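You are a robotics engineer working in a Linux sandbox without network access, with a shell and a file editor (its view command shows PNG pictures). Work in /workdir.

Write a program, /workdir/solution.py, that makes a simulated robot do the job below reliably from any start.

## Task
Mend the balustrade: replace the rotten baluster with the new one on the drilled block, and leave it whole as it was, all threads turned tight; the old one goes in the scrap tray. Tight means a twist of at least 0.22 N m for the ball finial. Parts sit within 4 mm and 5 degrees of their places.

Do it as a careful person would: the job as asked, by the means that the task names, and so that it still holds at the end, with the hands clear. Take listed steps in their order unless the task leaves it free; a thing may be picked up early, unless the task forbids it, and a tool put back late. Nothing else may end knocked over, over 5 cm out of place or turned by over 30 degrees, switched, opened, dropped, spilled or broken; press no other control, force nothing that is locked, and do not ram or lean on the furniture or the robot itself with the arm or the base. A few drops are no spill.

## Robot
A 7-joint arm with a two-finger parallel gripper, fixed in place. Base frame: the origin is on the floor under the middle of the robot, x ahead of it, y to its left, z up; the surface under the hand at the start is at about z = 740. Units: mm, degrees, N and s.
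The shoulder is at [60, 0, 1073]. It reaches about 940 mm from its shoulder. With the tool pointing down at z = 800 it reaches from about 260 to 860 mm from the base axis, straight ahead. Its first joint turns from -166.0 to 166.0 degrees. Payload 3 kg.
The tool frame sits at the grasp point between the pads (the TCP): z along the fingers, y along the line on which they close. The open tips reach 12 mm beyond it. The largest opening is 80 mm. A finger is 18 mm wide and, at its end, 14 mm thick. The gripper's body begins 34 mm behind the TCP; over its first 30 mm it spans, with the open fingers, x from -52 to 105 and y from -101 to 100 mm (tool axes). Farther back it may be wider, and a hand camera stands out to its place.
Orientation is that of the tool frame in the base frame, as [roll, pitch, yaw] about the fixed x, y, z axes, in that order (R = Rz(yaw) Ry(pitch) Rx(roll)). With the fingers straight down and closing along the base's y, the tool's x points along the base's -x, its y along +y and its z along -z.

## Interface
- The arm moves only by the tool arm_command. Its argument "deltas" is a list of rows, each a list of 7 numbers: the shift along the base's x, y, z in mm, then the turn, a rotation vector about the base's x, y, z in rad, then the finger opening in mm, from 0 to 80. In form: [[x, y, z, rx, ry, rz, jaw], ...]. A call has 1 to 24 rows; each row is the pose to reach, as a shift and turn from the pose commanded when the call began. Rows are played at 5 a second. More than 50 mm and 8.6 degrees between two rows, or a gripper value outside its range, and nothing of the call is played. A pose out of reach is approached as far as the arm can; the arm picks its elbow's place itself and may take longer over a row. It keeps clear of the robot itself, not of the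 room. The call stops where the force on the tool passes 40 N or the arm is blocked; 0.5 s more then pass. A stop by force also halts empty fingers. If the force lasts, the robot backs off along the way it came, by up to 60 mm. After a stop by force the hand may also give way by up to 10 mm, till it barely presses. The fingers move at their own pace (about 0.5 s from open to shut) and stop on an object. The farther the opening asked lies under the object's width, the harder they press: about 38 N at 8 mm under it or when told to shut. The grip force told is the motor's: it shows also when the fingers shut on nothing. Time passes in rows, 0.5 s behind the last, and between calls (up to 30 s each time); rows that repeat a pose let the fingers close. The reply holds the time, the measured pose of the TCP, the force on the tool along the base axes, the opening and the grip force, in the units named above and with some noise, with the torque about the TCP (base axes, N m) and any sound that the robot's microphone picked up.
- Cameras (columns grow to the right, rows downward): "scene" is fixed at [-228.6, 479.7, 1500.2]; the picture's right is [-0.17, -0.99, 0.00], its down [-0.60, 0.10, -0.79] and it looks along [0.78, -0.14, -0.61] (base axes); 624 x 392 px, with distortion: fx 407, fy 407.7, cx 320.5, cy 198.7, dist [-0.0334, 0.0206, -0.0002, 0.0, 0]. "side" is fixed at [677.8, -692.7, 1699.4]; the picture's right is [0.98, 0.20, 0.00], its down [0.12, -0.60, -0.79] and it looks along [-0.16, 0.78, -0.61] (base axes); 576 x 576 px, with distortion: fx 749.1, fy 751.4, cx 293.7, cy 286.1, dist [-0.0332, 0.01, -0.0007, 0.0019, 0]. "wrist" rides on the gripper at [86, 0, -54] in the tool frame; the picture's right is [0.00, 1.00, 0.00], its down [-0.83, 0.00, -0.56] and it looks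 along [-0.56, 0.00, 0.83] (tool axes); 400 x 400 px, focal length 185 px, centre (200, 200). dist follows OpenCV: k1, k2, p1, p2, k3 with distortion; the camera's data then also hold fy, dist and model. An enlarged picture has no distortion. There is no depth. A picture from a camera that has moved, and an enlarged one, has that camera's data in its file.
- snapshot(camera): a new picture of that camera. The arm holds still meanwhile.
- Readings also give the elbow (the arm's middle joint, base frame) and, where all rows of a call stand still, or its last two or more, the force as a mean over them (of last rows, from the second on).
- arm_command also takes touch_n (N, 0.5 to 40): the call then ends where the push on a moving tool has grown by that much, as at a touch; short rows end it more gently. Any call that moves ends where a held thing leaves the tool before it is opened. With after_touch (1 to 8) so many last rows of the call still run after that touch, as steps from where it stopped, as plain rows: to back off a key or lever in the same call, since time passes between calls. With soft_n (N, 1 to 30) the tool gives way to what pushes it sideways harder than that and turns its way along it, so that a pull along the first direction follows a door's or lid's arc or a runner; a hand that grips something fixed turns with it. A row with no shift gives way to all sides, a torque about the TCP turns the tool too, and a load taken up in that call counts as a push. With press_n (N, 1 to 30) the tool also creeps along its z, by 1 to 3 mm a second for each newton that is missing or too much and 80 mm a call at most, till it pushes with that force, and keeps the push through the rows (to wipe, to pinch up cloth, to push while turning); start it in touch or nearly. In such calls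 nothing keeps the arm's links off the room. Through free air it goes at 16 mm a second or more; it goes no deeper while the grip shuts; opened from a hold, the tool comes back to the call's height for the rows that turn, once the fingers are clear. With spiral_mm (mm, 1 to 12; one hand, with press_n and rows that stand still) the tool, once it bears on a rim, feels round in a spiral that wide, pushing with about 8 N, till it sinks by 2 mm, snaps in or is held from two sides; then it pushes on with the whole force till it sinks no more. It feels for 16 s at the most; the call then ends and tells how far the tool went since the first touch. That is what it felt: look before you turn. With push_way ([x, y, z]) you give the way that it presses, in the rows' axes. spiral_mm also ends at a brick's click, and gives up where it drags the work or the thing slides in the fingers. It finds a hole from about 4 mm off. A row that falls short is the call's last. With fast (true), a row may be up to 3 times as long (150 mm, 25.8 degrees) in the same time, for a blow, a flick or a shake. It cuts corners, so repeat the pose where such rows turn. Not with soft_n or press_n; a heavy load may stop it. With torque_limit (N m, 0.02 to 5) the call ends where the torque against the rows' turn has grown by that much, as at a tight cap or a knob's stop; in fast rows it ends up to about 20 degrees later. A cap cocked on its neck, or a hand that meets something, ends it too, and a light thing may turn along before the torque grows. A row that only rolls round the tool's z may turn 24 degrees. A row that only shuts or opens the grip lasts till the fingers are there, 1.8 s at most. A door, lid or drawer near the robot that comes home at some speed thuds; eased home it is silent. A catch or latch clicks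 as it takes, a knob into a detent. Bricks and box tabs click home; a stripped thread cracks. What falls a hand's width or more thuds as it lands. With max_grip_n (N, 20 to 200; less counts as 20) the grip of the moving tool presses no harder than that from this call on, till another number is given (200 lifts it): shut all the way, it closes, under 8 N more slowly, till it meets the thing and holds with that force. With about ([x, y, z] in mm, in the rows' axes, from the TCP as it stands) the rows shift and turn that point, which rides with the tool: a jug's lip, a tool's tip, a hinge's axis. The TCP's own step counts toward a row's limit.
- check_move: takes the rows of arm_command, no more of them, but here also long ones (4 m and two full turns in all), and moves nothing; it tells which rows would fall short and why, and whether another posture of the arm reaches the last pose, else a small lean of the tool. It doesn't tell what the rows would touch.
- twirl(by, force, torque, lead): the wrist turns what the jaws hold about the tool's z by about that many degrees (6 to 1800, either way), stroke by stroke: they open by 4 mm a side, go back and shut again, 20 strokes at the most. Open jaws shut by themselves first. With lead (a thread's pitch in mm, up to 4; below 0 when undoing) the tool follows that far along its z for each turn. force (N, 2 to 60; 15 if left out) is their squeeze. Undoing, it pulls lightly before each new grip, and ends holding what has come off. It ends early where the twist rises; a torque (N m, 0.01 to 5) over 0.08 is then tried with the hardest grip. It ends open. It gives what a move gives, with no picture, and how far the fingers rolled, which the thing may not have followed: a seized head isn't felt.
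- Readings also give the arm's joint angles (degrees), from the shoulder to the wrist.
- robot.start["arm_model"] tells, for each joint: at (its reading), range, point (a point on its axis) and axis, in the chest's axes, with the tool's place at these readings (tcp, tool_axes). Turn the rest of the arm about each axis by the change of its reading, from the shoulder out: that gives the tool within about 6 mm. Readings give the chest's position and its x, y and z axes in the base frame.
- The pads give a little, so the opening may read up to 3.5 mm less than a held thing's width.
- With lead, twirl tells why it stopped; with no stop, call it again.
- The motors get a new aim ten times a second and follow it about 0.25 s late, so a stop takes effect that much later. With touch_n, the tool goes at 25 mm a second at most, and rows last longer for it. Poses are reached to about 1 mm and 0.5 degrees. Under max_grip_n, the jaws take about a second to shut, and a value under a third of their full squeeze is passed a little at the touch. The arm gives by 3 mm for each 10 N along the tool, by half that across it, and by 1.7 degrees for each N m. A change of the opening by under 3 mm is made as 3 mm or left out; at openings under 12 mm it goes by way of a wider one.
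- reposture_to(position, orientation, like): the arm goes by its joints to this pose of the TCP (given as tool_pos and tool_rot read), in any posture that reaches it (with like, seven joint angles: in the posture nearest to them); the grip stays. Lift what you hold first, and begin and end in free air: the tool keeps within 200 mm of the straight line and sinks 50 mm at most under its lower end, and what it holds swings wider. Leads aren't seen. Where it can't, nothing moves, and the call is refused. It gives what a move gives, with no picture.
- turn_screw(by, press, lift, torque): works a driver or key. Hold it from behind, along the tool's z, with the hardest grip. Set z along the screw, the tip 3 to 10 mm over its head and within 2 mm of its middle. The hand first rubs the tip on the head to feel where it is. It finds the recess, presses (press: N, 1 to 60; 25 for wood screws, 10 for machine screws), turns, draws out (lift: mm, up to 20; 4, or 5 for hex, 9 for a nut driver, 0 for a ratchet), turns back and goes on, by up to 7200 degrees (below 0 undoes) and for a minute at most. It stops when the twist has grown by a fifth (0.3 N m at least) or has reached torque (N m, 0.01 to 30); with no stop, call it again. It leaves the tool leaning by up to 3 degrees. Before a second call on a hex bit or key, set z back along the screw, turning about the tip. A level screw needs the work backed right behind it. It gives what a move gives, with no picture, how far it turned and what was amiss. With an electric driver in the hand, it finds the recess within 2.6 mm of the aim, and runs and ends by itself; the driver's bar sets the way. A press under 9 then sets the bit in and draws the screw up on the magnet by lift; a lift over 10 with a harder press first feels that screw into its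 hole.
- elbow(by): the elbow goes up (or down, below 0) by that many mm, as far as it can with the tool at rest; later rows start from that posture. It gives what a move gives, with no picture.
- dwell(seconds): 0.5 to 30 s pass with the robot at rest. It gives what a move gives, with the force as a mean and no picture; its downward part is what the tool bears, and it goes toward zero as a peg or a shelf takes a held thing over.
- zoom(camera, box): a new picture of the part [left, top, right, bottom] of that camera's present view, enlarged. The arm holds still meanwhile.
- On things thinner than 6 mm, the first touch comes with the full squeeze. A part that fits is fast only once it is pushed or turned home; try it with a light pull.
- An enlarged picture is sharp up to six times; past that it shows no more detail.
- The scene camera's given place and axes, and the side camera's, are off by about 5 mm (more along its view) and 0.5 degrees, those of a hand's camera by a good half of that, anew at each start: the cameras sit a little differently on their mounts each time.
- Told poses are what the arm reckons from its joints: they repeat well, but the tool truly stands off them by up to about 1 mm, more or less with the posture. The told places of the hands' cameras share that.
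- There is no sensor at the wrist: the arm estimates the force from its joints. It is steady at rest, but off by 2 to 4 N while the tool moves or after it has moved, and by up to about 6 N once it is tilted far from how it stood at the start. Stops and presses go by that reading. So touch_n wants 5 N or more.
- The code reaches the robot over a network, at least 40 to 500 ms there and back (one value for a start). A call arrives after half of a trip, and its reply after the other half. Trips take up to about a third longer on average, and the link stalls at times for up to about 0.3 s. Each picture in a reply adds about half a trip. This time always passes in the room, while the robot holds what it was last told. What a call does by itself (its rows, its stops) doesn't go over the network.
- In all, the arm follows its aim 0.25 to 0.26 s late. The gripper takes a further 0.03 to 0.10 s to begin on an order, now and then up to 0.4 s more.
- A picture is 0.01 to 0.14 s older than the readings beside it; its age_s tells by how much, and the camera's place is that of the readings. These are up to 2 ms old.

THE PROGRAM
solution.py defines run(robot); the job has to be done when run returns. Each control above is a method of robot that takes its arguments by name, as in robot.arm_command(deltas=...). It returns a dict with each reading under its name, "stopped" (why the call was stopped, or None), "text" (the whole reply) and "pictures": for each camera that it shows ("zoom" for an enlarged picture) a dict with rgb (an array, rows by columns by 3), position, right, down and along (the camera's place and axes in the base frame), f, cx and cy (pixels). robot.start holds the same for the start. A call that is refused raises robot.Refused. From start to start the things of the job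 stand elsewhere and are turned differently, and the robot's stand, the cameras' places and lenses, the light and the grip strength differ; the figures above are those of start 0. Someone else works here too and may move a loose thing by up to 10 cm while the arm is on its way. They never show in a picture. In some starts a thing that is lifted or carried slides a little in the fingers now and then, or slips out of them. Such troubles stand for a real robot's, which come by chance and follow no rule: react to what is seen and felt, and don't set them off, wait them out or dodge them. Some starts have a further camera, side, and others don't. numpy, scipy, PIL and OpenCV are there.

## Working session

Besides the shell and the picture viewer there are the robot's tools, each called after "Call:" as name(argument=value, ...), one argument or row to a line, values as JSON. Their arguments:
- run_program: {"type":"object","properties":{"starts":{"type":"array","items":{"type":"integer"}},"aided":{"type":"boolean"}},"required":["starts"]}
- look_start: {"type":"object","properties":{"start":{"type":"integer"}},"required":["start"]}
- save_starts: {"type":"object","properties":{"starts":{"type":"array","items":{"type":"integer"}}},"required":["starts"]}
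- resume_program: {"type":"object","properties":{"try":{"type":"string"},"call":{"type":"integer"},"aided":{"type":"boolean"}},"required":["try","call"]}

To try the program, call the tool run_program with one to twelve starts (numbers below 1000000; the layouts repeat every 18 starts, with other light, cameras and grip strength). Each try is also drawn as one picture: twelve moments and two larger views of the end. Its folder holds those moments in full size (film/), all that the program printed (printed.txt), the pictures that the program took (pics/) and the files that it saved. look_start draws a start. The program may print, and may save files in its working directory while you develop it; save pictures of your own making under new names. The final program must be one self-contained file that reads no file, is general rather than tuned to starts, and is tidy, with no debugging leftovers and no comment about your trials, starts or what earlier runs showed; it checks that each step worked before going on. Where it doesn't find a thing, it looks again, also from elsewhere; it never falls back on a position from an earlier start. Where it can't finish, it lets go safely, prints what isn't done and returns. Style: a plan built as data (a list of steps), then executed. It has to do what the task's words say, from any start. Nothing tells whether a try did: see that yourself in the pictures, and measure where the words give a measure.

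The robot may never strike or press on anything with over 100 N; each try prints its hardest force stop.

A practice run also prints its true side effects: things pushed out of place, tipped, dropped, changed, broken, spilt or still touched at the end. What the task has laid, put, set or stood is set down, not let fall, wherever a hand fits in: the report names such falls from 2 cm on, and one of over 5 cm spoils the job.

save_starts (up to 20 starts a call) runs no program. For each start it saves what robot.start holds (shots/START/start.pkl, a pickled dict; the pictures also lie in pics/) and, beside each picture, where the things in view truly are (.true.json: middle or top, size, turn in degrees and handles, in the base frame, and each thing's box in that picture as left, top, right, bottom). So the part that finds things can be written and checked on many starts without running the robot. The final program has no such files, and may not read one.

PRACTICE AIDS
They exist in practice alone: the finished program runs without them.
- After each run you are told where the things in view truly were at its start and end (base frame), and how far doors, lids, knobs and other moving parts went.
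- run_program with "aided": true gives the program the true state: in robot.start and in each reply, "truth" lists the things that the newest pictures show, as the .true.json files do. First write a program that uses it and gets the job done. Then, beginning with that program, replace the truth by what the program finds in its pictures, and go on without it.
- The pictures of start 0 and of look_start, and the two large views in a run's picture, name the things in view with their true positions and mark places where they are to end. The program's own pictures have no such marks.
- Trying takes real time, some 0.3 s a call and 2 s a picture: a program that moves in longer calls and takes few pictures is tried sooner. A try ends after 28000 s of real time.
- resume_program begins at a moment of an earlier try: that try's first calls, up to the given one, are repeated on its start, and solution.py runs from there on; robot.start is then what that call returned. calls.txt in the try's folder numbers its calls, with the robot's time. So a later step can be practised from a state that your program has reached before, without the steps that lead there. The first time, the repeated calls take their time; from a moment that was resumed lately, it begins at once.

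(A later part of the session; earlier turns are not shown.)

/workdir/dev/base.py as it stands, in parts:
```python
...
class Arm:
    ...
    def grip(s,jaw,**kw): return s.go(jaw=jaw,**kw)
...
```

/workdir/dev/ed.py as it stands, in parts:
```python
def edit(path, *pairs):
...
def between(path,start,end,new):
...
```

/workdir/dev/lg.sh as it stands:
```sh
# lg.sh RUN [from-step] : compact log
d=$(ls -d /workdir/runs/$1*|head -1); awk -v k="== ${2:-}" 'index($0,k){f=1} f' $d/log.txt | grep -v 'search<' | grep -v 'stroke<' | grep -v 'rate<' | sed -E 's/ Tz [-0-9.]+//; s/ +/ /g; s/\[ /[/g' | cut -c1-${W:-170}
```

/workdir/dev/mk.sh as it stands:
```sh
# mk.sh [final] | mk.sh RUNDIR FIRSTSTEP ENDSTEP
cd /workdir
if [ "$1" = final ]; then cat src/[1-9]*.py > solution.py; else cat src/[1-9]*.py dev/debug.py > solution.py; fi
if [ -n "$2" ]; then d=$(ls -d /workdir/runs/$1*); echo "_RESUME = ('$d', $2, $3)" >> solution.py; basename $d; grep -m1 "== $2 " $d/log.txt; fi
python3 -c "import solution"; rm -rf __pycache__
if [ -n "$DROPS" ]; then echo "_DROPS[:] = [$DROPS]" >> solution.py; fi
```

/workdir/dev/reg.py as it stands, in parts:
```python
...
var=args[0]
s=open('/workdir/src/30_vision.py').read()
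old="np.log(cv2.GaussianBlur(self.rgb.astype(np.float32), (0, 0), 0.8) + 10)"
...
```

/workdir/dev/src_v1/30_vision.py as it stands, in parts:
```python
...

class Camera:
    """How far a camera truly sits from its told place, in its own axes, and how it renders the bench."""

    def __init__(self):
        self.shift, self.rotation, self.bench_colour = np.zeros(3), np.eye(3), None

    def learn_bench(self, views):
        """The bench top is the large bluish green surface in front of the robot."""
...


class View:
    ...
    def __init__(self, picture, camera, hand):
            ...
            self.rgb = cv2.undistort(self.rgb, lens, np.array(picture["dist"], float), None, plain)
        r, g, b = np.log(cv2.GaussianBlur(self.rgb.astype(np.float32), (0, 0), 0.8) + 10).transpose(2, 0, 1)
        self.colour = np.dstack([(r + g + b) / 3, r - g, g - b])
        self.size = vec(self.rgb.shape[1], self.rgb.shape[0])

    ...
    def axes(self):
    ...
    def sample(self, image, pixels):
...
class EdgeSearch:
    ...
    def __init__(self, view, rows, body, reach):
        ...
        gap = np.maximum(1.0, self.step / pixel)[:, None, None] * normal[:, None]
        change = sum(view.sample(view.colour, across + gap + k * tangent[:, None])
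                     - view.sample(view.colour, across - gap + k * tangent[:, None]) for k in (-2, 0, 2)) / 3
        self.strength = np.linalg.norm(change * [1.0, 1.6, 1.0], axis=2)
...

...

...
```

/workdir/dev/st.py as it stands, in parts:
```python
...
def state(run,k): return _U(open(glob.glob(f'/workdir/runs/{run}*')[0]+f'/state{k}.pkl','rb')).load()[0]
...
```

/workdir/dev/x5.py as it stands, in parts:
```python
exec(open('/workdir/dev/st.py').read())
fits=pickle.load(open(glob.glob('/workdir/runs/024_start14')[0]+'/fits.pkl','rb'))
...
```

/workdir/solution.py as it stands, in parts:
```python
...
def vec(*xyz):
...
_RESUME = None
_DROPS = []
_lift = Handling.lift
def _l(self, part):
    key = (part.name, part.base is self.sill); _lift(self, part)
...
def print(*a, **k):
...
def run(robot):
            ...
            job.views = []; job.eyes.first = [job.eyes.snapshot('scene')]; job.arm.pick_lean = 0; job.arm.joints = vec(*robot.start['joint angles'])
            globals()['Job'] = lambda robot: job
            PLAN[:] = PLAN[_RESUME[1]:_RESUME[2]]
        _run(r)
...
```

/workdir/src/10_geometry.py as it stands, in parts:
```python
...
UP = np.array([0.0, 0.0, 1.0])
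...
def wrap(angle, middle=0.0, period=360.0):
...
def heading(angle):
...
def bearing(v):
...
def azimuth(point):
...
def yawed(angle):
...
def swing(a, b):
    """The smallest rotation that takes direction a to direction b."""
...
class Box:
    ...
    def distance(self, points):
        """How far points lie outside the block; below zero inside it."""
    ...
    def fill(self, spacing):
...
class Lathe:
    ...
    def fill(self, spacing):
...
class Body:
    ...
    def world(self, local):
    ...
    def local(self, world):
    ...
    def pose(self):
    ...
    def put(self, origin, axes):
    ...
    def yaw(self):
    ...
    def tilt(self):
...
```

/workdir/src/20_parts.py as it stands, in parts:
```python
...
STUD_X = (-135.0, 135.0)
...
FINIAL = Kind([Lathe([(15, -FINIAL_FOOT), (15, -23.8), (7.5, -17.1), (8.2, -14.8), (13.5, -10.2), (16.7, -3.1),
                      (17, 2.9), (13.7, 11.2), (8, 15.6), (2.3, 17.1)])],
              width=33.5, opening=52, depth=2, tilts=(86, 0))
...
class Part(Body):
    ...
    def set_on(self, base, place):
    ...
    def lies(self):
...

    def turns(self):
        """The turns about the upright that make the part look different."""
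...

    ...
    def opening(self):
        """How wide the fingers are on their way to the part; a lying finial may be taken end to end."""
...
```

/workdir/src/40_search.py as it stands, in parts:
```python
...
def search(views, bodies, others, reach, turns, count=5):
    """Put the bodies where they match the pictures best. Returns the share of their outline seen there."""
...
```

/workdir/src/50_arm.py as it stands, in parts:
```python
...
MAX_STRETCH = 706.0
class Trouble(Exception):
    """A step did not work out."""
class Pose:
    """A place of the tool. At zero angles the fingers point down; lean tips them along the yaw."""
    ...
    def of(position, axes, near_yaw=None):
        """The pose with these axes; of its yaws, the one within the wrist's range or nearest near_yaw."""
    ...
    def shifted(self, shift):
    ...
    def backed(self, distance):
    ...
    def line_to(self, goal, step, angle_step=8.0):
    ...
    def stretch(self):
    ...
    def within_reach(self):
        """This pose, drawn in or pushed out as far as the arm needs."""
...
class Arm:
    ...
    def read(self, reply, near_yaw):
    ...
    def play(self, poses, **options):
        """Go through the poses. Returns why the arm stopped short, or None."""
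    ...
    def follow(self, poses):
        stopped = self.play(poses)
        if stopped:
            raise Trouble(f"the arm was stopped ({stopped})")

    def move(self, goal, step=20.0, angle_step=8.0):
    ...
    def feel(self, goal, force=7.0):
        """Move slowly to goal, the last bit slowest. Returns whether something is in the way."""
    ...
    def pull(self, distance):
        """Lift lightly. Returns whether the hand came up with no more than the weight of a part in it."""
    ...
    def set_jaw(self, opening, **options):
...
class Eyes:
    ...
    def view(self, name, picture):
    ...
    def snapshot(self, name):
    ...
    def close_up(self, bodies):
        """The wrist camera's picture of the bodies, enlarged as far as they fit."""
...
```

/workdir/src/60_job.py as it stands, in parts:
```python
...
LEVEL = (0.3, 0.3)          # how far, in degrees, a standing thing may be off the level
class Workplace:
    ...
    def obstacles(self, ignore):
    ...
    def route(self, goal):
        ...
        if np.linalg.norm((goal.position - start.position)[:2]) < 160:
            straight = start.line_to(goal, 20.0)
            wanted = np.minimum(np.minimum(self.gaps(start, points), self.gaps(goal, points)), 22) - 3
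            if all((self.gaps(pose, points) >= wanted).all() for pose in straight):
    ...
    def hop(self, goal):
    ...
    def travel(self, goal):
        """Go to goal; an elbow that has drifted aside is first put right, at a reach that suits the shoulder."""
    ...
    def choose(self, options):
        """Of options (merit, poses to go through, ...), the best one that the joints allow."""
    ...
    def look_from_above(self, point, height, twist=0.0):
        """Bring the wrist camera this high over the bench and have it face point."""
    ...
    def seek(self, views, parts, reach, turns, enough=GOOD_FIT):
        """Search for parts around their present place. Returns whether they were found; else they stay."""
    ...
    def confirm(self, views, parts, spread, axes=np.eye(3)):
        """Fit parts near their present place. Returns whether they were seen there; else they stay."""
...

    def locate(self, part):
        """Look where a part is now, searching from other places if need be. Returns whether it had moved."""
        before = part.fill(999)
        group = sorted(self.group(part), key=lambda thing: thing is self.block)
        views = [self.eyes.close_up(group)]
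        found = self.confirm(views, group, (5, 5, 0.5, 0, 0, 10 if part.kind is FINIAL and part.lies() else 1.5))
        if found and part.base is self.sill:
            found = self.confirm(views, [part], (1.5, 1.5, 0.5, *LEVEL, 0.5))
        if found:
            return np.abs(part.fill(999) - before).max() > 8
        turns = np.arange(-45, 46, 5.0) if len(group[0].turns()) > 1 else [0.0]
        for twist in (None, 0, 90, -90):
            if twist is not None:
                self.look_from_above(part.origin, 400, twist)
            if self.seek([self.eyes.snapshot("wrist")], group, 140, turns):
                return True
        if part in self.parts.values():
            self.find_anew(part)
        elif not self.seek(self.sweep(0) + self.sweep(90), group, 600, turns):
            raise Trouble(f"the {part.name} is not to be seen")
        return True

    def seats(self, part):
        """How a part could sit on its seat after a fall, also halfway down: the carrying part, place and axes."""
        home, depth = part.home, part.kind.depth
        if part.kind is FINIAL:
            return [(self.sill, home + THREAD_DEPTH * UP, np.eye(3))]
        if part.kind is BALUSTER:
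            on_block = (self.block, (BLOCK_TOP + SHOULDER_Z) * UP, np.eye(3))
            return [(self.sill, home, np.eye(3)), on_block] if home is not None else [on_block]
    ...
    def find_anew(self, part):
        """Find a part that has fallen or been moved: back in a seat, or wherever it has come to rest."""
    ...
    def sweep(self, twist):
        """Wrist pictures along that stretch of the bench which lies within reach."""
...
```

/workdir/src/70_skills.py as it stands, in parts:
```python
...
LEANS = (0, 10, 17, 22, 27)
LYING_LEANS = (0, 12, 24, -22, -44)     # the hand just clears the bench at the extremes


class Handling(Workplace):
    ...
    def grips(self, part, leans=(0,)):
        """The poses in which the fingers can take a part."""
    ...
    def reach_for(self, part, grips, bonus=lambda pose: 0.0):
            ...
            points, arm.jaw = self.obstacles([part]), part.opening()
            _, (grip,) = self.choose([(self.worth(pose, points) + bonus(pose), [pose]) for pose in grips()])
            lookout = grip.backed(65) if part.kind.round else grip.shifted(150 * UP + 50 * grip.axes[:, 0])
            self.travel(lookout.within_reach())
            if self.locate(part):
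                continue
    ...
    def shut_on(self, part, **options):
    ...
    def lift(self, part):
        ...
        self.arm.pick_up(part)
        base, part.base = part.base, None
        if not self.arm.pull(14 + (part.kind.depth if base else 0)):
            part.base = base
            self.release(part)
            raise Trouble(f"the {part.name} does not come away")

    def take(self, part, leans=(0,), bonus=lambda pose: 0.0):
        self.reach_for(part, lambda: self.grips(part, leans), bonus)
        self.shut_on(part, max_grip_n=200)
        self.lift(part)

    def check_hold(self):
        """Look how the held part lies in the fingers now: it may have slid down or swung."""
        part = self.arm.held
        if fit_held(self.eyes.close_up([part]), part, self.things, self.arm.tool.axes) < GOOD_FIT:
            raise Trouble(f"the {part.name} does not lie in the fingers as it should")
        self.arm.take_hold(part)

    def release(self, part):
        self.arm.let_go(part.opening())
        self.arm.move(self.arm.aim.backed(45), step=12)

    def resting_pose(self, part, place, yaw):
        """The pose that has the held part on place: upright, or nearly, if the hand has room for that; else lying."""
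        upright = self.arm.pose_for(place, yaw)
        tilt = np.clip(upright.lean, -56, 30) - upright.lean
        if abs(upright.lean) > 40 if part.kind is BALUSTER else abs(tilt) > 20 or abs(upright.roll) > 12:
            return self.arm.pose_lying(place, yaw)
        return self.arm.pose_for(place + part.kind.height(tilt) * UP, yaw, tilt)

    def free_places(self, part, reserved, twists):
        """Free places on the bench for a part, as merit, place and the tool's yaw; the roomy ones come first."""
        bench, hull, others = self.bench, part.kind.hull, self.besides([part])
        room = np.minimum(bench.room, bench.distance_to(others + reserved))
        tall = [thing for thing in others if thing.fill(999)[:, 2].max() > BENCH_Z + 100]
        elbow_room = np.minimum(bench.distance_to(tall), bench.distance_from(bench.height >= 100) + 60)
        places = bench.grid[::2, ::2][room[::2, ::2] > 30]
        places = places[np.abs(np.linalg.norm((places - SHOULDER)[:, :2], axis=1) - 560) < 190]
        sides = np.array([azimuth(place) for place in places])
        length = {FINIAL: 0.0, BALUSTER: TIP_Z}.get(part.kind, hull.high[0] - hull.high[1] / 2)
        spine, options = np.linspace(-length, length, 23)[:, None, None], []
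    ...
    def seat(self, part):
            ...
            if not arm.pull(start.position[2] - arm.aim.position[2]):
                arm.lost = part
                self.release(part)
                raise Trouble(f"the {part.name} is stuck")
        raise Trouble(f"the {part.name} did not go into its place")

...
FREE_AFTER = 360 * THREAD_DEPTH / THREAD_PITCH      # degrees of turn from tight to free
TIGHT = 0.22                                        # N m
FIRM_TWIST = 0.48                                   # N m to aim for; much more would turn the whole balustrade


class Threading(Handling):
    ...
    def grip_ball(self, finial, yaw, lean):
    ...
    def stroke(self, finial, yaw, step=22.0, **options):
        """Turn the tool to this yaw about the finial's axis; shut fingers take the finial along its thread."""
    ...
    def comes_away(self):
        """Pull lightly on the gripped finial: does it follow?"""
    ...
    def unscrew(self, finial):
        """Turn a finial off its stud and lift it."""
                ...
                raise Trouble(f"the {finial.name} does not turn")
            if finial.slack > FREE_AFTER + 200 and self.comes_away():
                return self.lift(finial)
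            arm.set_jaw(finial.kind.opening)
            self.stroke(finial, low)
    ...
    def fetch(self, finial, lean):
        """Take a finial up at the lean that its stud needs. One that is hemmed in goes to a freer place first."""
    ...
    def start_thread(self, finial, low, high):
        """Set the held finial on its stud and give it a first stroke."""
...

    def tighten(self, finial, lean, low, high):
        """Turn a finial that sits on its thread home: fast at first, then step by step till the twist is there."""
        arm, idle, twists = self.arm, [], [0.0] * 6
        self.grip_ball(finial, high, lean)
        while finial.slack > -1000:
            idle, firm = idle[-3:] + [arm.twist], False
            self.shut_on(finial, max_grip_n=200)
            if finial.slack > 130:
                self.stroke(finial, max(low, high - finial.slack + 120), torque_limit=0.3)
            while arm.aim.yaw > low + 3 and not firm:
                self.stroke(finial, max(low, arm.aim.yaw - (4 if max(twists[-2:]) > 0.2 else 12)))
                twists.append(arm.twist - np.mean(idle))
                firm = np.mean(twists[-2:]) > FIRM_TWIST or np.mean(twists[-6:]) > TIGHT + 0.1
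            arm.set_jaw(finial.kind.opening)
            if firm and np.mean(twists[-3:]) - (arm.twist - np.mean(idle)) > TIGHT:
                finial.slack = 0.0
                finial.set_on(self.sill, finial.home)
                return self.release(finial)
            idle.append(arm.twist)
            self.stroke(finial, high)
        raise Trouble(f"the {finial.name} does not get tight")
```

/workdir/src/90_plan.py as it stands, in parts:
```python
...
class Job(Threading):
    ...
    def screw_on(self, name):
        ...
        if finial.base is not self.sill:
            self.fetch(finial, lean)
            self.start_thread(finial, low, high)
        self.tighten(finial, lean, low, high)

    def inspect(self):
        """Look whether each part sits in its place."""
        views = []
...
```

```bash
cd /workdir && for r in runs/033* runs/034*; do echo $r $(grep -A60 'dropped handrail' $r/log.txt | grep 'handrail.*true' | tail -1 | sed 's/.*true//') '|' $(grep -A60 'dropped drilled' $r/log.txt | grep 'drilled rail.*true' | tail -1 | sed 's/.*true//'); done; grep -A140 'dropped handrail' runs/034_start19*/log.txt | grep 'rate<' | awk '{print $3,$5,$8,$9,$10,$11,$12,$13,$14,$15,$16}' | sort -k3 -n -r | head -4;  grep -A140 'dropped handrail' runs/034_start32*/log.txt | grep 'rate<' | awk '{print $3,$5,$8,$9,$10,$11,$12,$13,$14,$15,$16}' | sort -k3 -n -r | head -3
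```

```text
runs/033_start19 |
runs/033_start21 |
runs/033_start24 |
runs/033_start28 |
runs/033_start29 |
runs/033_start32 |
runs/034_start19 [705.0, 270.0, 765.0] -55.0 90 |
runs/034_start21 [464.0, 548.0, 950.0] -31.0 7 |
runs/034_start24 |
runs/034_start28 [802.0, 238.0, 931.0] -71.0 0 |
runs/034_start29 [462.0, -289.0, 751.0] -86.0 0 | [670.0, -229.0, 913.0] -46.0 0
runs/034_start32 [537.0, 343.0, 765.0] 17.0 90 | [540.0, 247.0, 913.0] 5.0 0
fit137 v32 1 0.39 [655.3 535.6 755.4] yaw -154.5 tilt 90.0
fit128 v32 1 0.76 [522.6 147.9 830.6] yaw -0.0 tilt 0.6
fit127 v32 1 0.77 [771.2 336. 841.4] yaw 119.2 tilt 0.7
fit111 v23 0.91 [706. 271.1 765.2] yaw 125.2 tilt 89.8 d
fit242 v38 1 0.69 [355.5 144.5 753.7] yaw 134.9 tilt 90.5
fit233 v38 1 0.34 [536.2 251.6 945.7] yaw 4.9 tilt 1.6
fit232 v38 1 0.35 [536.2 251.7 945.3] yaw 5.0 tilt 1.9
```

```bash
cd /workdir && grep -A140 'dropped handrail' runs/034_start32*/log.txt | grep 'rate<.*handrail' | awk '$8>0.7' | cut -c1-130 | tail -2; python3 dev/vf.py 034_start19 400 3 v21 v22 v23 && cp dev/m.png dev/m1.png && python3 dev/vf.py 034_start32 400 3 v31 v32 v33 && python3 -c "
import cv2,numpy as np
cv2.imwrite('dev/m.png',np.vstack([cv2.imread('dev/m1.png'),cv2.imread('dev/m.png')]))"
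```

```text
357.3 #168 fit162 rate<find_rest v31 handrail 1 0.81 [536.4 342.5 766.2] yaw 16.4 tilt 90.0 d [-0.1 -0.2  1.7] true [537.0, 343.0,
371.9 #174 fit200 rate<find_rest v34 handrail 1 0.79 [536.  343.2 765.3] yaw 16.5 tilt 89.9 d [-0.  -0.1  0.8] true [537.0, 343.0,
```

View /workdir/dev/m.png

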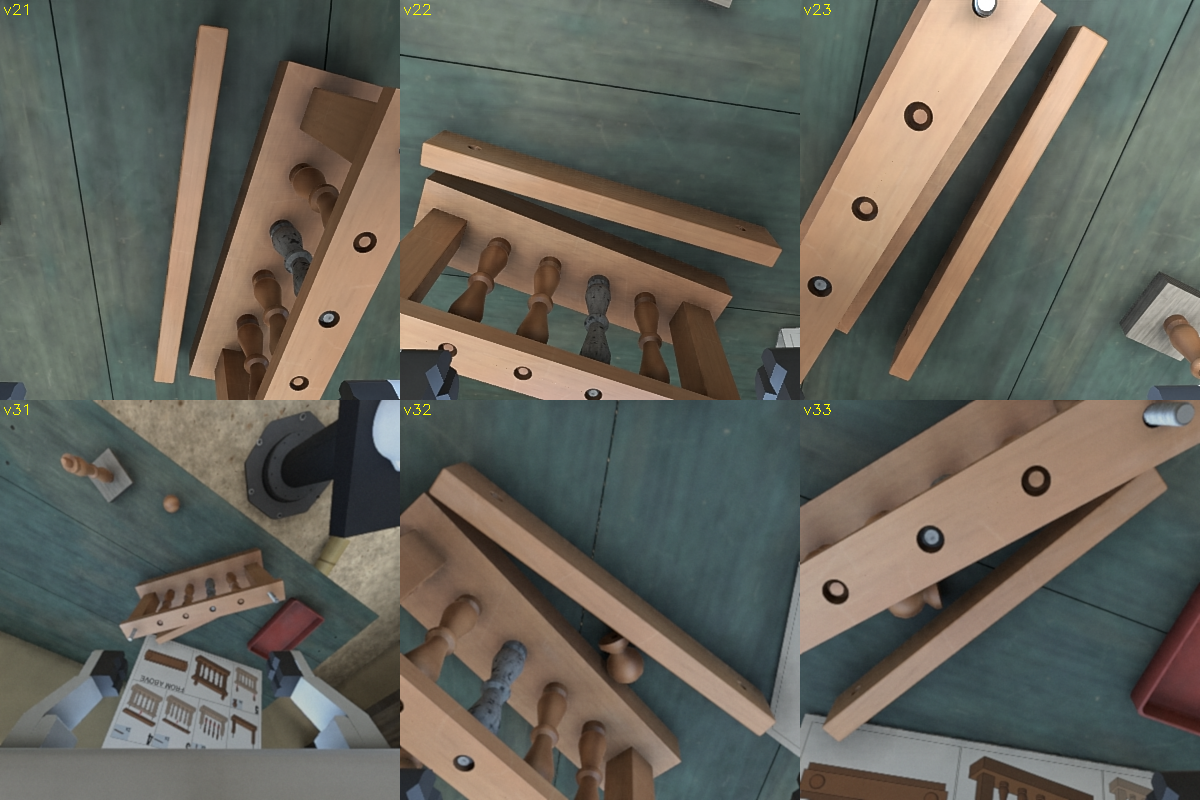

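```bash
cd /workdir && W=175 sh dev/lg.sh 034_start21 4 | sed 's/ J .*//' | sed -n 12,40p; grep 'rate<.*handrail' runs/034_start21*/log.txt | awk '$8>0.7' | cut -c1-150 | tail -2; grep 'sill' runs/034_start21*/log.txt | tail -1 | cut -c1-150
```

```text
435.7 #173 _l<take<take_off_rail 1 [466.6 548.5 1021.2] F [-0.4 -0.4 -0.4] w 75.1
435.7 #173 !! lift the handrail off: dropped handrail
436.8 #174 recover<attempt<<genexpr> 1 [466.5 548.5 1020.9] F [-0.4 -0.3 -0.5] w 79.9
438.6 #175 move<recover<attempt 4 [467.5 548.2 1065.7] F [-0.4 0.1 1.1] w 79.9
442.9 #176 hop<travel<look_from_above 17 [364.4 523.6 1160.4] F [2.2 -0.5 0.6] w 79.9
446.9 #178 hop<travel<look_from_above 12 [491.5 445.3 1159.8] F [-0.2 0.7 0.6] w 79.9
446.9 #179 fit215 confirm<find_anew v40 sill 6 0.30 [464.8 549. 740. ] yaw 148.0 tilt 0.1 d [-0.1 0.4 0. ] true [465.0, 550.0, 846.0] -32.0 0
454.2 #180 hop<travel<look_from_above 15 [435.8 555.2 1070. ] F [0.8 0.2 -0.1] w 79.9
458.4 #182 hop<travel<look_from_above 13 [460.5 516.9 1070. ] F [-0.4 0.2 0.9] w 79.9
462.4 #184 hop<travel<look_from_above 13 [493.6 548.7 1070.7] F [-0.3 0. 0.2] w 79.9
462.4 #185 == 4 lift the handrail off
468.7 #187 hop<travel<reach_for 5 [506.8 521.1 1099.6] F [-0.5 0.9 0.2] w 74.0
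468.7 #188 fit284 confirm<locate v44 sill 7 0.73 [464.9 548.4 739.9] yaw 148.3 tilt 0.1 d [-0. -0.2 -0.1] true [465.0, 550.0, 846.0] -32.0 0
468.7 #188 fit285 confirm<locate v44 handrail 1 0.74 [463.9 547. 950.5] yaw 149.2 tilt 6.1 d [-0. 0. 0.3] true [464.0, 548.0, 950.0] -31.0 7
471.5 #189 hop<reach_for<take 6 [465.7 541.8 995.6] F [0.4 -0.9 2.5] w 74.0
474.6 #190 reach_for<take<take_off_rail 9 {'touch_n': 8} [464.2 546.2 954.7] F [0. 0.5 1.9] w 74.0
474.6 #191 fit286 confirm<reach_for v45 handrail 1 0.80 [464.2 547.2 950.6] yaw 149.1 tilt 6.3 d [0.3 0.3 0.1] true [464.0, 548.0, 950.0] -31.0 7
476.4 #192 move<reach_for<take 1 [463.9 546.5 954.5] F [0.3 -0.5 1.8] w 74.0
477.8 #193 shut_on<take<take_off_rail 1 {'max_grip_n': 200} [464.2 546.8 954.8] F [0.8 1.1 1.3] w 50.0
479.3 #194 pull<lift<_l 9 {'touch_n': 9} [463.7 545.7 954.8] F [-2.1 -2.8 1.2] w 50.0 stopped in row 2: the force on the tool changed by as much as was asked; the commanded po
480.4 #195 pull<lift<_l 1 {'touch_n': 12} [464.6 547.4 955.3] F [-4. -2.7 1.6] w 50.0
482.6 #196 let_go<release<lift 1 [464.5 547.3 955.3] F [-0.6 0.7 0.4] w 74.0
484.3 #197 move<release<lift 4 [466.3 542.2 999.4] F [0.7 0.2 0.1] w 74.0
484.3 #197 !! lift the handrail off: the handrail does not come away
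485.6 #198 recover<attempt<<genexpr> 1 [466.1 542.4 999.3] F [0.6 0.2 0. ] w 79.9
487.4 #199 move<recover<attempt 4 [468.7 537.9 1043.6] F [0.2 0.5 -0.1] w 79.9
487.4 #199 == 4 lift the handrail off
489.5 #201 hop<travel<reach_for 4 [507.5 521.5 1100. ] F [-1.2 2.3 -1.1] w 74.0
489.5 #202 fit287 confirm<locate v46 sill 7 0.55 [459.7 539. 738.8] yaw 150.7 tilt 0.1 d [-5.2 -9.4 -1.1] true [465.0, 549.0, 846.0] -33.0 0
462.4 #185 fit282 rate<find_rest v43 handrail 1 0.86 [464.  547.1 950.3] yaw 149.2 tilt 6.3 d [-0.9 -1.9 -7.8] true [464.0, 548.0, 950.0] -31.0 7
462.4 #185 fit283 rate<find_rest v43 handrail 1 0.88 [464.  547.1 950.3] yaw 149.2 tilt 6.3 d [ -0.9  -1.9 -11.7] true [464.0, 548.0, 950.0] -31.0 7
517.9 #219 fit292 confirm<locate v49 sill 7 0.80 [458.  537.3 737.3] yaw 150.5 tilt 0.1 d [-1.9 -1.9 -1. ] true [466.0, 548.0, 846.0] -34.0 0
```

```bash
cd /workdir && rm -rf dev/src_v2 && cp -r src dev/src_v2 && cat dev/ed.py && cat > dev/e1.py <<'E'
exec(open('/workdir/dev/ed.py').read())
edit('30_vision.py',
('''class Camera:
    """How far''','''def log_colours(rgb):
    """Brightness, warmth and yellowness; a change of light only shifts the first."""
    r, g, b = np.log(rgb).transpose(2, 0, 1)
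    return np.dstack([(r + g + b) / 3, r - g, g - b])


class Camera:
    """How far'''),
('''        r, g, b = np.log(cv2.GaussianBlur(self.rgb.astype(np.float32), (0, 0), 0.8) + 10).transpose(2, 0, 1)
        self.colour = np.dstack([(r + g + b) / 3, r - g, g - b])
''','''        rgb = self.rgb.astype(np.float32)
        self.colour = log_colours(cv2.GaussianBlur(rgb + 10, (0, 0), 0.8))
        self.relief = 1.2 * cv2.GaussianBlur(log_colours(rgb + 30), (0, 0), 0.8)    # keeps dark edges in place
'''),
('view.sample(view.colour, across + gap','view.sample(view.relief, across + gap'),
('view.sample(view.colour, across - gap','view.sample(view.relief, across - gap'))
edit('50_arm.py',
('''        stopped = self.play(poses)
        if stopped:
            raise''','''        stopped = self.play([pose for a, b in zip([self.aim] + poses, poses) for pose in a.line_to(b, 45.0, 8.4)])
        if stopped:
            raise'''))
edit('60_job.py',
('''            straight = start.line_to(goal, 20.0)
''','''            straight = [pose.within_reach() for pose in start.line_to(goal, 20.0)[:-1]] + [goal]
'''))
between('60_job.py','    def locate(self, part):','    def seats(self, part):','''    def locate(self, part):
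        """Look where a part is now, searching from other places if need be. Returns whether it had moved."""
        before, lookout = part.fill(999), self.arm.aim
        group = sorted(self.group(part), key=lambda thing: thing is self.block)
        views = [self.eyes.close_up(group)]
        found = self.confirm(views, group, (5, 5, 0.5, 0, 0, 10 if part.kind is FINIAL and part.lies() else 1.5))
        if found and part.base is self.sill:
            found = self.confirm(views, [part], (1.5, 1.5, 0.5, *LEVEL, 0.5))
        if not found:
            self.look_for(part, group)
        moved = np.abs(part.fill(999) - before).max() > 8
        if not moved and self.arm.aim is not lookout:
            self.hop(lookout)
        return moved

    def look_for(self, part, group):
        """Search for a part and those that stand with it: from here, from above, then all over the bench."""
        turns = np.arange(-45, 46, 5.0) if len(group[0].turns()) > 1 else [0.0]
        for twist in (None, 0, 90, -90):
            if twist is not None:
                self.look_from_above(part.origin, 400, twist)
            if self.seek([self.eyes.snapshot("wrist")], group, 140, turns):
                return
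        if part in self.parts.values():
            self.find_anew(part)
        elif not self.seek(self.sweep(0) + self.sweep(90), group, 600, turns):
            raise Trouble(f"the {part.name} is not to be seen")

''')
E
python3 dev/e1.py && grep -n "def locate" -A3 src/60_job.py | head; grep -n "def seats" src/60_job.py
```

```text
def edit(path, *pairs):
    path='/workdir/src/'+path if '/' not in path else path
    s=open(path).read()
    for a,b in pairs:
        assert s.count(a)==1,(path,a[:80],s.count(a))
        s=s.replace(a,b)
    open(path,'w').write(s)
def between(path,start,end,new):
    path='/workdir/src/'+path
    s=open(path).read(); assert s.count(start)==1,(start,s.count(start)); i=s.index(start); j=s.index(end,i+1) if end else len(s)
    open(path,'w').write(s[:i]+new+s[j:])
143:    def locate(self, part):
144-        """Look where a part is now, searching from other places if need be. Returns whether it had moved."""
145-        before, lookout = part.fill(999), self.arm.aim
146-        group = sorted(self.group(part), key=lambda thing: thing is self.block)
171:    def seats(self, part):
```

```bash
cd /workdir && python3 - <<'E'
import glob,re
for d in sorted(glob.glob('runs/02[1-9]*')+glob.glob('runs/03*')):
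    try: L=open(d+'/log.txt').read().split('\n')
    except: continue
    seq=[];out=[]
    for l in L:
        if '== ' in l and seq: out.append(seq); seq=[]
        if 'tighten' in l and ' Tz ' in l:
            t=float(re.search(r'Tz (\S+)',l)[1]); w=float(re.search(r' w (\S+)',l)[1])
            if w<40: seq.append(t)
    for s in out: print(d[5:],len(s),' '.join('%d'%round(100*t) for t in s[-12:]))
E
```

```text
021_start3 45 7 29 41 31 12 1 35 23 24 11 27 56
021_start3 28 -19 -14 -7 -1 -2 -1 -5 16 22 17 50 53
022_start0 27 -14 -17 -3 -16 -10 -11 -19 -26 11 11 45 47
022_start0 32 -6 -14 -20 5 25 34 19 34 -21 17 29 48
022_start2 44 13 3 -2 5 1 4 4 42 42 39 41 57
022_start2 70 59 47 56 44 37 -1 61 50 42 19 44 71
022_start4 26 -8 -17 -9 -10 -20 3 -10 -3 -7 -12 49 34
022_start4 26 -18 -8 -15 -10 -8 -15 -18 -22 2 8 34 47
022_start6 26 10 6 -1 19 -5 1 -3 11 13 35 65 66
022_start6 46 15 -3 -10 23 4 3 4 17 7 39 61 62
022_start7 45 1 3 -4 5 3 3 -4 20 29 19 48 54
022_start7 27 13 18 -12 9 -1 -1 -1 12 10 14 42 72
023_start1 28 -4 -1 -1 -3 4 -4 0 29 28 36 46 51
023_start1 46 -8 -18 -18 -6 -6 -12 -8 1 25 32 32 54
023_start10 45 -2 -13 11 5 0 5 7 -1 6 36 52 59
023_start10 48 -3 -2 16 15 25 -10 23 41 32 52 55 53
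023_start5 28 8 21 -7 0 0 6 21 27 20 43 55 65
023_start5 49 14 21 6 -17 2 -7 14 54 49 33 36 35
023_start8 56 -12 3 -24 -10 -14 -10 3 3 -11 32 36 36
023_start8 27 -3 -23 -5 -8 -17 -8 -5 -10 12 12 23 50
023_start9 38 43 37 6 47 51 6 49 32 8 42 66 72
023_start9 27 16 4 6 12 4 0 2 15 9 25 45 65
024_start12 29 -22 -2 23 8 2 -2 -11 0 10 9 60 83
024_start13 74 3 -5 -5 3 -3 11 17 56 -26 16 39 45
024_start13 29 -9 -3 6 -7 0 -1 4 31 15 36 50 61
024_start15 26 -1 3 -15 -8 -1 14 -1 5 -1 6 55 42
024_start15 27 16 -7 8 -21 -13 -15 -8 -10 23 -1 55 61
024_start16 28 5 3 6 -3 -5 -2 -3 15 14 35 42 54
024_start16 26 -2 -9 1 0 6 -9 5 -8 8 17 47 55
024_start17 28 1 -7 12 -1 -6 14 7 32 35 29 60 68
024_start17 28 -14 -1 12 -4 14 -2 15 29 40 50 55 58
031_start12 28 19 21 17 -1 0 1 -6 10 53 29 55 61
034_start28 48 17 2 -4 -2 -10 -2 2 5 0 12 52 57
034_start29 26 -21 -48 -30 -27 -34 -28 -24 -28 -24 -3 26 27
034_start29 80 -5 3 5 -21 -8 -4 -2 4 20 12 1 19
```

```bash
cd /workdir && cat > dev/e2.py <<'E'
exec(open('/workdir/dev/ed.py').read())
edit('20_parts.py',
('''    def turns(self):''','''    def length_way(self):
        """The level direction in which a rail or a lying part is longest."""
        return heading(bearing(self.axes[:, 2 if self.kind.round else 0]))

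    def turns(self):'''))
edit('70_skills.py',
('''            _, (grip,) = self.choose([(self.worth(pose, points) + bonus(pose), [pose]) for pose in grips()])
''','''            _, (grip,) = self.choose([(self.worth(pose, points) + bonus(pose), [pose]) for pose in grips()])
            if grip.stretch() > MAX_STRETCH + 20:
                raise Trouble(f"the {part.name} is out of reach")
'''),
('''        base, part.base = part.base, None
        if not self.arm.pull(14 + (part.kind.depth if base else 0)):
            part.base = base
            self.release(part)
            raise Trouble(f"the {part.name} does not come away")

    def take(self, part, leans=(0,), bonus=lambda pose: 0.0):
''','''        base, part.base = part.base, None
        if base and not part.kind.round and part.tilt() > 1:
            self.level(part)
        if not self.arm.pull(14 + (part.kind.depth if base else 0)):
            self.give_up(part, "does not come away")

    def level(self, rail):
        """Raise the low end of a held rail that is cocked on the studs."""
        aim, rotation = self.arm.aim, swing(rail.axes[:, 2], UP)
        pivot = max(rail.world([(x, 0, 0) for x in STUD_X]), key=lambda end: end[2])
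        self.arm.feel(Pose.of(pivot + rotation @ (aim.position - pivot), rotation @ aim.axes, aim.yaw), 20)

    def give_up(self, part, why):
        """Let go of a part that is stuck; how it sits then has to be found out."""
        self.arm.lost = part
        self.release(part)
        raise Trouble(f"the {part.name} {why}")

    def ease(self, part, points):
        """How well the fingers can take a part as it lies; a rail on its edge they cannot."""
        if part.lies() and not part.kind.round:
            return -math.inf
        return min(15, max(self.worth(pose, points, part.opening()) for pose in self.grips(part)))

    def rakes(self, part, way, points):
        """Poses with the shut fingertips behind or on a lying part, to draw it along way; each with its merit."""
        body, along = part.fill(5) - part.origin, part.length_way()
        back = part.origin * [1, 1, 0] + (body @ way).min() * way
        height = max(self.sill.origin[2] + 19, part.origin[2] + body[:, 2].max() - 5)
        for offset, behind, (side, lean) in itertools.product(
                (0, -0.3, 0.3, -0.6, 0.6), (18, 9, 0, -9), ((180, 0), (180, 12), (180, 24), (0, 0), (0, -22), (0, -44))):
            point = back + offset * (body @ along).max() * along - behind * way + height * UP
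            pose = Pose(point, wrap(bearing(way) + side, azimuth(point) + 45), lean)
            end = pose.shifted(RAKE * way)
            worth = min(8, self.worth(pose, points, 0), self.worth(end, points, 0))
            yield worth + 0.4 * behind - 10 * abs(offset) - 0.1 * abs(lean), [pose, end]

    def rake_out(self, part):
        """Draw a hemmed-in part to where it can be gripped; that also tips a rail over which stands on its edge."""
        arm = self.arm
        for _ in range(4):
            points, options = self.obstacles([part]), []
            ease = self.ease(part, points)
            for side in (-1, 1) if ease < -10 else ():
                way, there = side * np.cross(UP, part.length_way()), copy.copy(part)
                there.put(part.origin + RAKE * way, part.axes if part.kind.round else yawed(part.yaw()))
                later = self.ease(there, points)
                if later > ease + 5 and there.kind.hull.distance(there.local(points)).min() > 0:
                    options += [(merit + 0.3 * later, poses) for merit, poses in self.rakes(part, way, points)]
            if not options:
                return
            start, end = self.choose(options)[1]
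            arm.jaw = 0
            self.travel(start.backed(50))
            arm.feel(start, 6)
            arm.feel(arm.aim.shifted(end.position - start.position), 14)
            arm.move(arm.aim.backed(50))
            arm.jaw = 80
            self.find_anew(part)

    def take(self, part, leans=(0,), bonus=lambda pose: 0.0):
        if not part.base and (part.lies() or not part.kind.round):
            self.rake_out(part)
        if part.lies() and not part.kind.round:
            raise Trouble(f"the {part.name} does not lie flat")
'''),
('''                arm.lost = part
                self.release(part)
                raise Trouble(f"the {part.name} is stuck")
''','''                self.give_up(part, "is stuck")
'''),
('''# the hand just clears the bench at the extremes
''','''# the hand just clears the bench at the extremes
RAKE = 65.0                             # how far a part is drawn along the bench in one go
'''),
('''            if finial.slack > FREE_AFTER + 200 and self.comes_away():
''','''            if finial.slack > FREE_AFTER + 200 and self.comes_away():
                finial.slack = FREE_AFTER
'''))
between('70_skills.py','    def tighten(self, finial, lean, low, high):',None,'''    def tighten(self, finial, lean, low, high):
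        """Turn a finial that sits on its thread home: fast at first, then step by step till the twist is there."""
        arm, idle, twists, give_up_at = self.arm, [], [0.0] * 6, min(finial.slack, 0) - 1000
        self.grip_ball(finial, high, lean)
        while True:
            idle, firm = idle[-3:] + [arm.twist], False
            self.shut_on(finial, max_grip_n=200)
            if finial.slack > 130:
                self.stroke(finial, max(low, high - finial.slack + 120), torque_limit=0.3)
            while arm.aim.yaw > low + 3 and not firm:
                self.stroke(finial, max(low, arm.aim.yaw - (4 if max(twists[-2:]) > 0.2 else 12)))
                twists.append(arm.twist - np.mean(idle))
                firm = any(np.mean(twists[-count:]) > twist for count, twist in FIRM_TWISTS)
            arm.set_jaw(finial.kind.opening)
            if firm and np.mean(twists[-3:]) - (arm.twist - np.mean(idle)) > TIGHT:
                finial.slack = 0.0
                finial.set_on(self.sill, finial.home)
                return self.release(finial)
            if finial.slack < give_up_at:
                raise Trouble(f"the {finial.name} does not get tight")
            idle.append(arm.twist)
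            self.stroke(finial, high)
''')
edit('70_skills.py',
('''FIRM_TWIST = 0.48                                   # N m to aim for; much more would turn the whole balustrade
''','''# The twist is read with noise: the fewer the readings, the higher their mean has to be to prove a finial tight.
FIRM_TWISTS = ((2, TIGHT + 0.26), (6, TIGHT + 0.1), (40, TIGHT + 0.04))
'''),('[0.0] * 6, min(','[0.0] * 40, min('))
edit('90_plan.py',
('''            self.fetch(finial, lean)
            self.start_thread(finial, low, high)
''','''            self.fetch(finial, lean)
        elif finial.slack >= FREE_AFTER:    # it has fallen onto its stud
            self.unscrew(finial)
        if finial is self.arm.held:
            self.start_thread(finial, low, high)
'''))
E
python3 dev/e2.py && cat > dev/t_rake.py <<'E'
exec(open('/workdir/dev/st.py').read())
import time
for run,k in (('034_start19',10),('034_start32',9)):
    j=state(run,k); p=j.parts['handrail']; pts=j.obstacles([p]); print(run,p.origin,p.yaw(),p.tilt(),'local',j.sill.local(p.world([(-170,0,0),(170,0,0)])))
    for side in (-1,1):
        t=time.time(); way=side*np.cross(UP,p.length_way()); th=copy.copy(p); th.put(p.origin+RAKE*way,yawed(p.yaw()))
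        print(side,j.sill.local(th.origin),j.ease(th,pts),th.kind.hull.distance(th.local(pts)).min())
        for m,(a,b) in sorted(j.rakes(p,way,pts),key=lambda o:-o[0])[:3]: print('  %.1f'%m,j.sill.local(a.position),p.local(a.position),a.angles,j.worth(a,pts,0),j.worth(b,pts,0))
        print(time.time()-t)
E
python3 dev/t_rake.py
```

```text
034_start19 [705.99 271.14 765.19] 125.15262908375396 89.79741345638739 local [[-167.26   71.1    25.45]
 [ 170.9   106.46   24.65]]
-1 [ 8.58 24.13 25.04] -122.94103065741683 -9.420461038493613
  -68.7 [ -1.19 117.71  45.41] [ -0.04  20.46 -29.02] [35.15  0.    0.  ] 21.790856339992864 -75.8603824705726
  -69.8 [ 50.29 123.09  45.38] [ 51.73  20.55 -29.02] [35.15  0.    0.  ] 27.291096635267362 -73.98520163651415
  -72.8 [101.77 128.47  45.35] [103.49  20.64 -29.02] [35.15  0.    0.  ] 32.80653609470653 -74.00084008531508
1.974010944366455
1 [ -4.94 153.43  25.06] 15 51.47513124287356
  9.2 [ 3.92 68.8  45.4 ] [-0.04 20.28 20.16] [35.15 24.    0.  ] 9.756846701885483 9.421637299020356
  8.0 [56.34 65.23 45.37] [51.73 20.34 29.16] [35.15 24.    0.  ] 6.1553745895787735 18.132773164783053
  7.7 [ 4.86 59.84 45.4 ] [-0.04 20.25 29.16] [35.15 24.    0.  ] 2.9460234938422527 18.591925792467244
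2.043433666229248
034_start32 [536.04 343.19 765.32] 16.506631487807265 89.90230915293654 local [[-162.32   60.55   27.55]
 [ 170.38  130.6    27.07]]
-1 [17.42 31.97 27.14] -112.3388518203084 -10.996914858078867
  -60.8 [ 48.69 134.6   48.  ] [ 51.71  20.74 -29.01] [-73.49   0.     0.  ] -49.63988991383616 -64.97483229890938
  -62.5 [-50.78 104.47  47.82] [-51.83  20.41 -20.01] [106.51   0.     0.  ] -36.97105336371946 -63.060623201765
  -68.2 [  1.74 106.33  47.87] [ -0.06  20.55 -11.01] [106.51   0.     0.  ] -30.59511232250067 -68.15006308205949
2.2852375507354736
1 [ -9.36 159.18  27.48] 4.493461253237797 -6.607177125231033
  -9.2 [-95.04  63.38  47.65] [-103.61   20.21   11.08] [106.51 -44.     0.  ] 1.1604780455749761 6.915547210587956
  -12.1 [-96.89  72.19  47.68] [-103.61   20.22    2.08] [106.51 -44.     0.  ] 1.8704111362758944 6.919401394386979
  -22.7 [-93.18  54.57  47.63] [-103.61   20.19   20.08] [106.51 -44.     0.  ] -15.940740472418653 6.939186810516925
2.4965388774871826
```

```bash
cd /workdir && python3 - <<'E'
exec(open('/workdir/dev/ed.py').read())
edit('70_skills.py',
('''                later = self.ease(there, points)
                if later > ease + 5 and there.kind.hull.distance(there.local(points)).min() > 0:
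                    options += [(merit + 0.3 * later, poses) for merit, poses in self.rakes(part, way, points)]
            if not options:
                return
''','''                later, room = self.ease(there, points), there.kind.hull.distance(there.local(points)).min()
                if later > ease + 5:
                    options += [(merit + 0.3 * later + min(room, 0), poses)
                                for merit, poses in self.rakes(part, way, points) if merit > -25]
            if not options:
                return
'''))
E
sh dev/mk.sh 034_start19 10 11
```

```text
034_start19
657.2 #326 == 10 put the handrail back
```

Call:
resume_program(
  try="034_start19",
  call=326,
  aided=true,
)

```text
start 19: the program ran to its end; ended at 776 s after 56 calls; force stops 0; side effects: none; picture: runs/035_start19/film.png
truly, at the start (base frame, mm): balustrade sill middle [782.0, 310.0, 846.0], turned -61.0 degrees; baluster middle [743.0, 381.0, 841.0], turned -61.0 degrees; baluster middle [522.0, 147.0, 829.0], turned -54.0 degrees; baluster middle [796.0, 286.0, 841.0], turned -61.0 degrees; baluster middle [822.0, 239.0, 841.0], turned -61.0 degrees; drilled rail middle [782.0, 310.0, 913.0], turned -61.0 degrees; handrail middle [782.0, 310.0, 931.0], turned -61.0 degrees; ball finial middle [716.0, 428.0, 965.0], turned -61.0 degrees; ball finial middle [849.0, 192.0, 965.0], turned -61.0 degrees; rotten baluster middle [769.0, 333.0, 841.0], turned -61.0 degrees; scrap tray top [452.0, 442.0, 744.0], turned -26.0 degrees; scrap tray middle [452.0, 442.0, 755.0], turned -26.0 degrees; drilled block middle [522.0, 147.0, 752.0], turned -54.0 degrees
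truly, at the end (base frame, mm): balustrade sill middle [783.0, 311.0, 846.0], turned -61.0 degrees; baluster middle [744.0, 382.0, 841.0], turned -61.0 degrees; baluster middle [770.0, 334.0, 841.0], turned -23.0 degrees; baluster middle [797.0, 288.0, 841.0], turned -61.0 degrees; baluster middle [823.0, 241.0, 841.0], turned -61.0 degrees; drilled rail middle [784.0, 311.0, 913.0], turned -61.0 degrees; handrail middle [784.0, 311.0, 931.0], turned -60.0 degrees; ball finial middle [239.0, 630.0, 763.0], turned -90.0 degrees; ball finial middle [341.0, 571.0, 763.0], turned 130.0 degrees; rotten baluster middle [449.0, 434.0, 757.0], turned -27.0 degrees; scrap tray top [452.0, 442.0, 744.0], turned -26.0 degrees; drilled block middle [522.0, 146.0, 752.0], turned -54.0 degrees; scrap tray middle [452.0, 442.0, 755.0], turned -26.0 degrees; cramp wedge middle [911.0, -37.0, 752.0], turned 45.0 degrees
The balustrade is mended.
```

```bash
cd /workdir && ls runs | tail -3 && W=165 sh dev/lg.sh 035_start19 | sed 's/ J .*//' | cut -c1-150 | head -48
```

```text
034_start29
034_start32
035_start19
 0.0 #327 == 10 put the handrail back
667.5 #329 hop<travel<rake_out 24 [705.8 271.2 850.5] F [0.5 1.3 2.3] w 0.0
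668.5 #330 hop<travel<rake_out 2 [705.5 271. 831.1] F [0.6 -0.7 1.4] w 0.0
670.9 #331 rake_out<take<put_rail_back 10 {'touch_n': 6} [716.3 278.4 804.9] F [0.1 1.6 5. ] w 0.0 stopped in row 6: the force on the tool changed by 
672.0 #332 rake_out<take<put_rail_back 6 {'touch_n': 6} [716.5 279. 803.4] F [0.5 0.9 2.9] w 0.0 stopped in row 2: the force on the tool changed by as
675.7 #333 rake_out<take<put_rail_back 12 {'touch_n': 14} [663.1 240.5 803.7] F [1. 1.5 0.4] w 0.0
677.0 #334 move<rake_out<take 3 [646.2 228.3 849. ] F [0.9 0.3 0.9] w 0.0
681.0 #335 hop<travel<look_from_above 17 [604.5 301.4 1160.7] F [0.4 -0.2 -0.1] w 79.9
684.3 #337 hop<travel<look_from_above 12 [673.7 169.9 1160.9] F [0.4 0.4 0. ] w 79.9
684.3 #338 fit0 confirm<find_anew v2 sill 6 0.81 [784.5 312.2 740.2] yaw 119.2 tilt 0.0 d [0.1 -0.6 0. ] true [783.0, 311.0, 846.0] -61.0 0
690.9 #339 hop<travel<look_from_above 16 [629.1 313. 1070.7] F [0.9 0.1 1.1] w 79.9
694.3 #341 hop<travel<look_from_above 13 [633.4 190.1 1070.8] F [0. 0.1 -0.6] w 79.9
697.8 #343 hop<travel<look_from_above 13 [753.5 216.6 1071.3] F [-0.1 1. -0.1] w 79.9
709.3 #346 hop<travel<rake_out 24 [703.1 268.6 910.9] F [-0.7 0.7 2.3] w 0.0
711.6 #347 hop<travel<rake_out 8 [707.9 272. 808.2] F [1.4 0.6 1.6] w 0.0
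714.7 #348 rake_out<take<put_rail_back 10 {'touch_n': 6} [715.8 278.4 759.4] F [0. 0.1 1.5] w 0.0
718.5 #349 rake_out<take<put_rail_back 12 {'touch_n': 14} [663.9 239.8 759.5] F [2.4 2.8 0.2] w 0.0
719.7 #350 move<rake_out<take 3 [656. 233.3 808.9] F [0.3 0.5 1.9] w 0.0
724.2 #351 hop<travel<look_from_above 19 [581.9 285.3 1160.1] F [0.3 0.3 -1.1] w 79.9
727.6 #353 hop<travel<look_from_above 12 [649.1 152.9 1160.2] F [0.3 -0.3 0.9] w 79.9
727.6 #354 fit79 confirm<find_anew v7 sill 6 0.79 [784.6 312.4 740.3] yaw 119.2 tilt 0.0 d [0.1 0.1 0.1] true [783.0, 311.0, 846.0] -61.0 0
734.2 #355 hop<travel<look_from_above 16 [583.6 279.8 1070.4] F [0.7 -0.4 0. ] w 79.9
737.6 #357 hop<travel<look_from_above 13 [586. 157.1 1070.7] F [0.4 0.5 -0.7] w 79.9
741.0 #359 hop<travel<look_from_above 13 [705.7 180.5 1070.3] F [0.3 0.9 0.3] w 79.9
741.0 #361 check nd (1 is at the shoulder); short by 1.0 mm and 53.0 degrees; another posture of the arm reaches the last pose)
745.9 #363 hop<travel<reach_for 9 [665.2 178.1 904.6] F [0.8 0.4 0.5] w 73.9
745.9 #364 fit159 confirm<locate v11 handrail 1 0.96 [636.3 220.1 750.3] yaw 126.8 tilt 0.0 d [-0.1 0.6 -0.4] true [636.0, 219.0, 751.0] -53.0 0
748.0 #365 hop<reach_for<take 6 [635. 219.4 797.1] F [0. -1.2 0. ] w 73.9
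750.8 #366 reach_for<take<put_rail_back 9 {'touch_n': 8} [635.5 219.3 754.7] F [0.9 0.9 0.7] w 73.9
750.8 #367 fit160 confirm<reach_for v12 handrail 1 0.80 [636.6 220.3 751.1] yaw 126.9 tilt 0.0 d [0.3 0.2 0.9] true [636.0, 219.0, 751.0] -53.0 0
752.0 #368 move<reach_for<take 1 [635.4 219.3 755.9] F [1.2 0.2 -0.1] w 73.9
753.0 #369 shut_on<take<put_rail_back 1 {'max_grip_n': 200} [635.2 219.2 755.5] F [0.7 0.3 0.3] w 49.9
754.7 #370 pull<lift<_l 5 {'touch_n': 9} [635.8 219.5 769.1] F [0.7 0.1 -2.8] w 49.9
760.0 #371 hop<travel<sight_guides 23 [759.3 305. 1062.1] F [-0.1 0.2 -3.2] w 49.9
760.0 #372 fit161 confirm<locate v13 sill 6 0.90 [784.3 312.1 740.2] yaw 119.2 tilt 0.0 d [-0.3 -0.2 -0.1] true [783.0, 311.0, 846.0] -61.0 0
760.0 #373 fit162 sight_guides<seat v14 guides 1 0.89 [784.2 312.5 740.2] yaw 119.1 tilt 0.0 d [-0.1 0.4 -0. ] 
763.6 #374 hop<hover<seat 12 [783.8 311.9 974.7] F [1. 1. -1.9] w 49.9
763.6 #375 fit163 check_hold<hover v15 handrail 1 0.80 [785.2 312.6 968.7] yaw 119.0 tilt 0.2 d [1.4 0.7 -1.6] true [784.0, 312.0, 969.0] -61.0 0
765.2 #376 move<hover<seat 1 [781.5 311.2 974.8] F [1.4 0.6 -2.5] w 49.9
766.0 #377 move<hover<seat 1 [782.8 311.4 975.5] F [1.2 0.2 -1.9] w 49.9
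770.8 #378 seat<put_rail_back<f 21 {'touch_n': 12} [783.3 311.7 962.4] F [1.1 1.3 -2. ] w 49.9
770.8 #379 fit164 check_hold<enter v16 handrail 1 0.80 [784.9 312.6 957.5] yaw 119.4 tilt 0.6 d [0.3 0.2 1.1] true [784.0, 311.0, 958.0] -60.0 0
773.8 #380 seat<put_rail_back<f 7 {'touch_n': 8} [783.4 311.7 935.8] F [0.7 0.2 -2.4] w 49.9
774.8 #381 let_go<release<seat 1 [783.4 311.7 936. ] F [1.4 0.7 -1. ] w 73.9
776.3 #382 move<release<seat 4 [783.2 311.3 981.1] F [1.2 0.6 1.2] w 73.9
776.3 #382 !! The balustrade is mended.
```

```bash
cd /workdir && python3 - <<'E'
exec(open('/workdir/dev/ed.py').read())
edit('/workdir/dev/debug.py',
("_DROPS = []\n","_DROPS = []\n_LOST = None\n"),
("            globals()['Job'] = lambda robot: job\n","""            if _LOST:
                a = job.arm; a.read(robot.start, azimuth(vec(*robot.start['tool_pos'])) + 45); a.aim = a.tool; a.jaw = 80; job.parts[_LOST].base = None; job.find_anew(job.parts[_LOST])
            globals()['Job'] = lambda robot: job
"""))
E
sh dev/mk.sh 034_start21 4 5; echo "_LOST='handrail'" >> solution.py
```

```text
034_start21
415.5 #162 == 4 lift the handrail off
```

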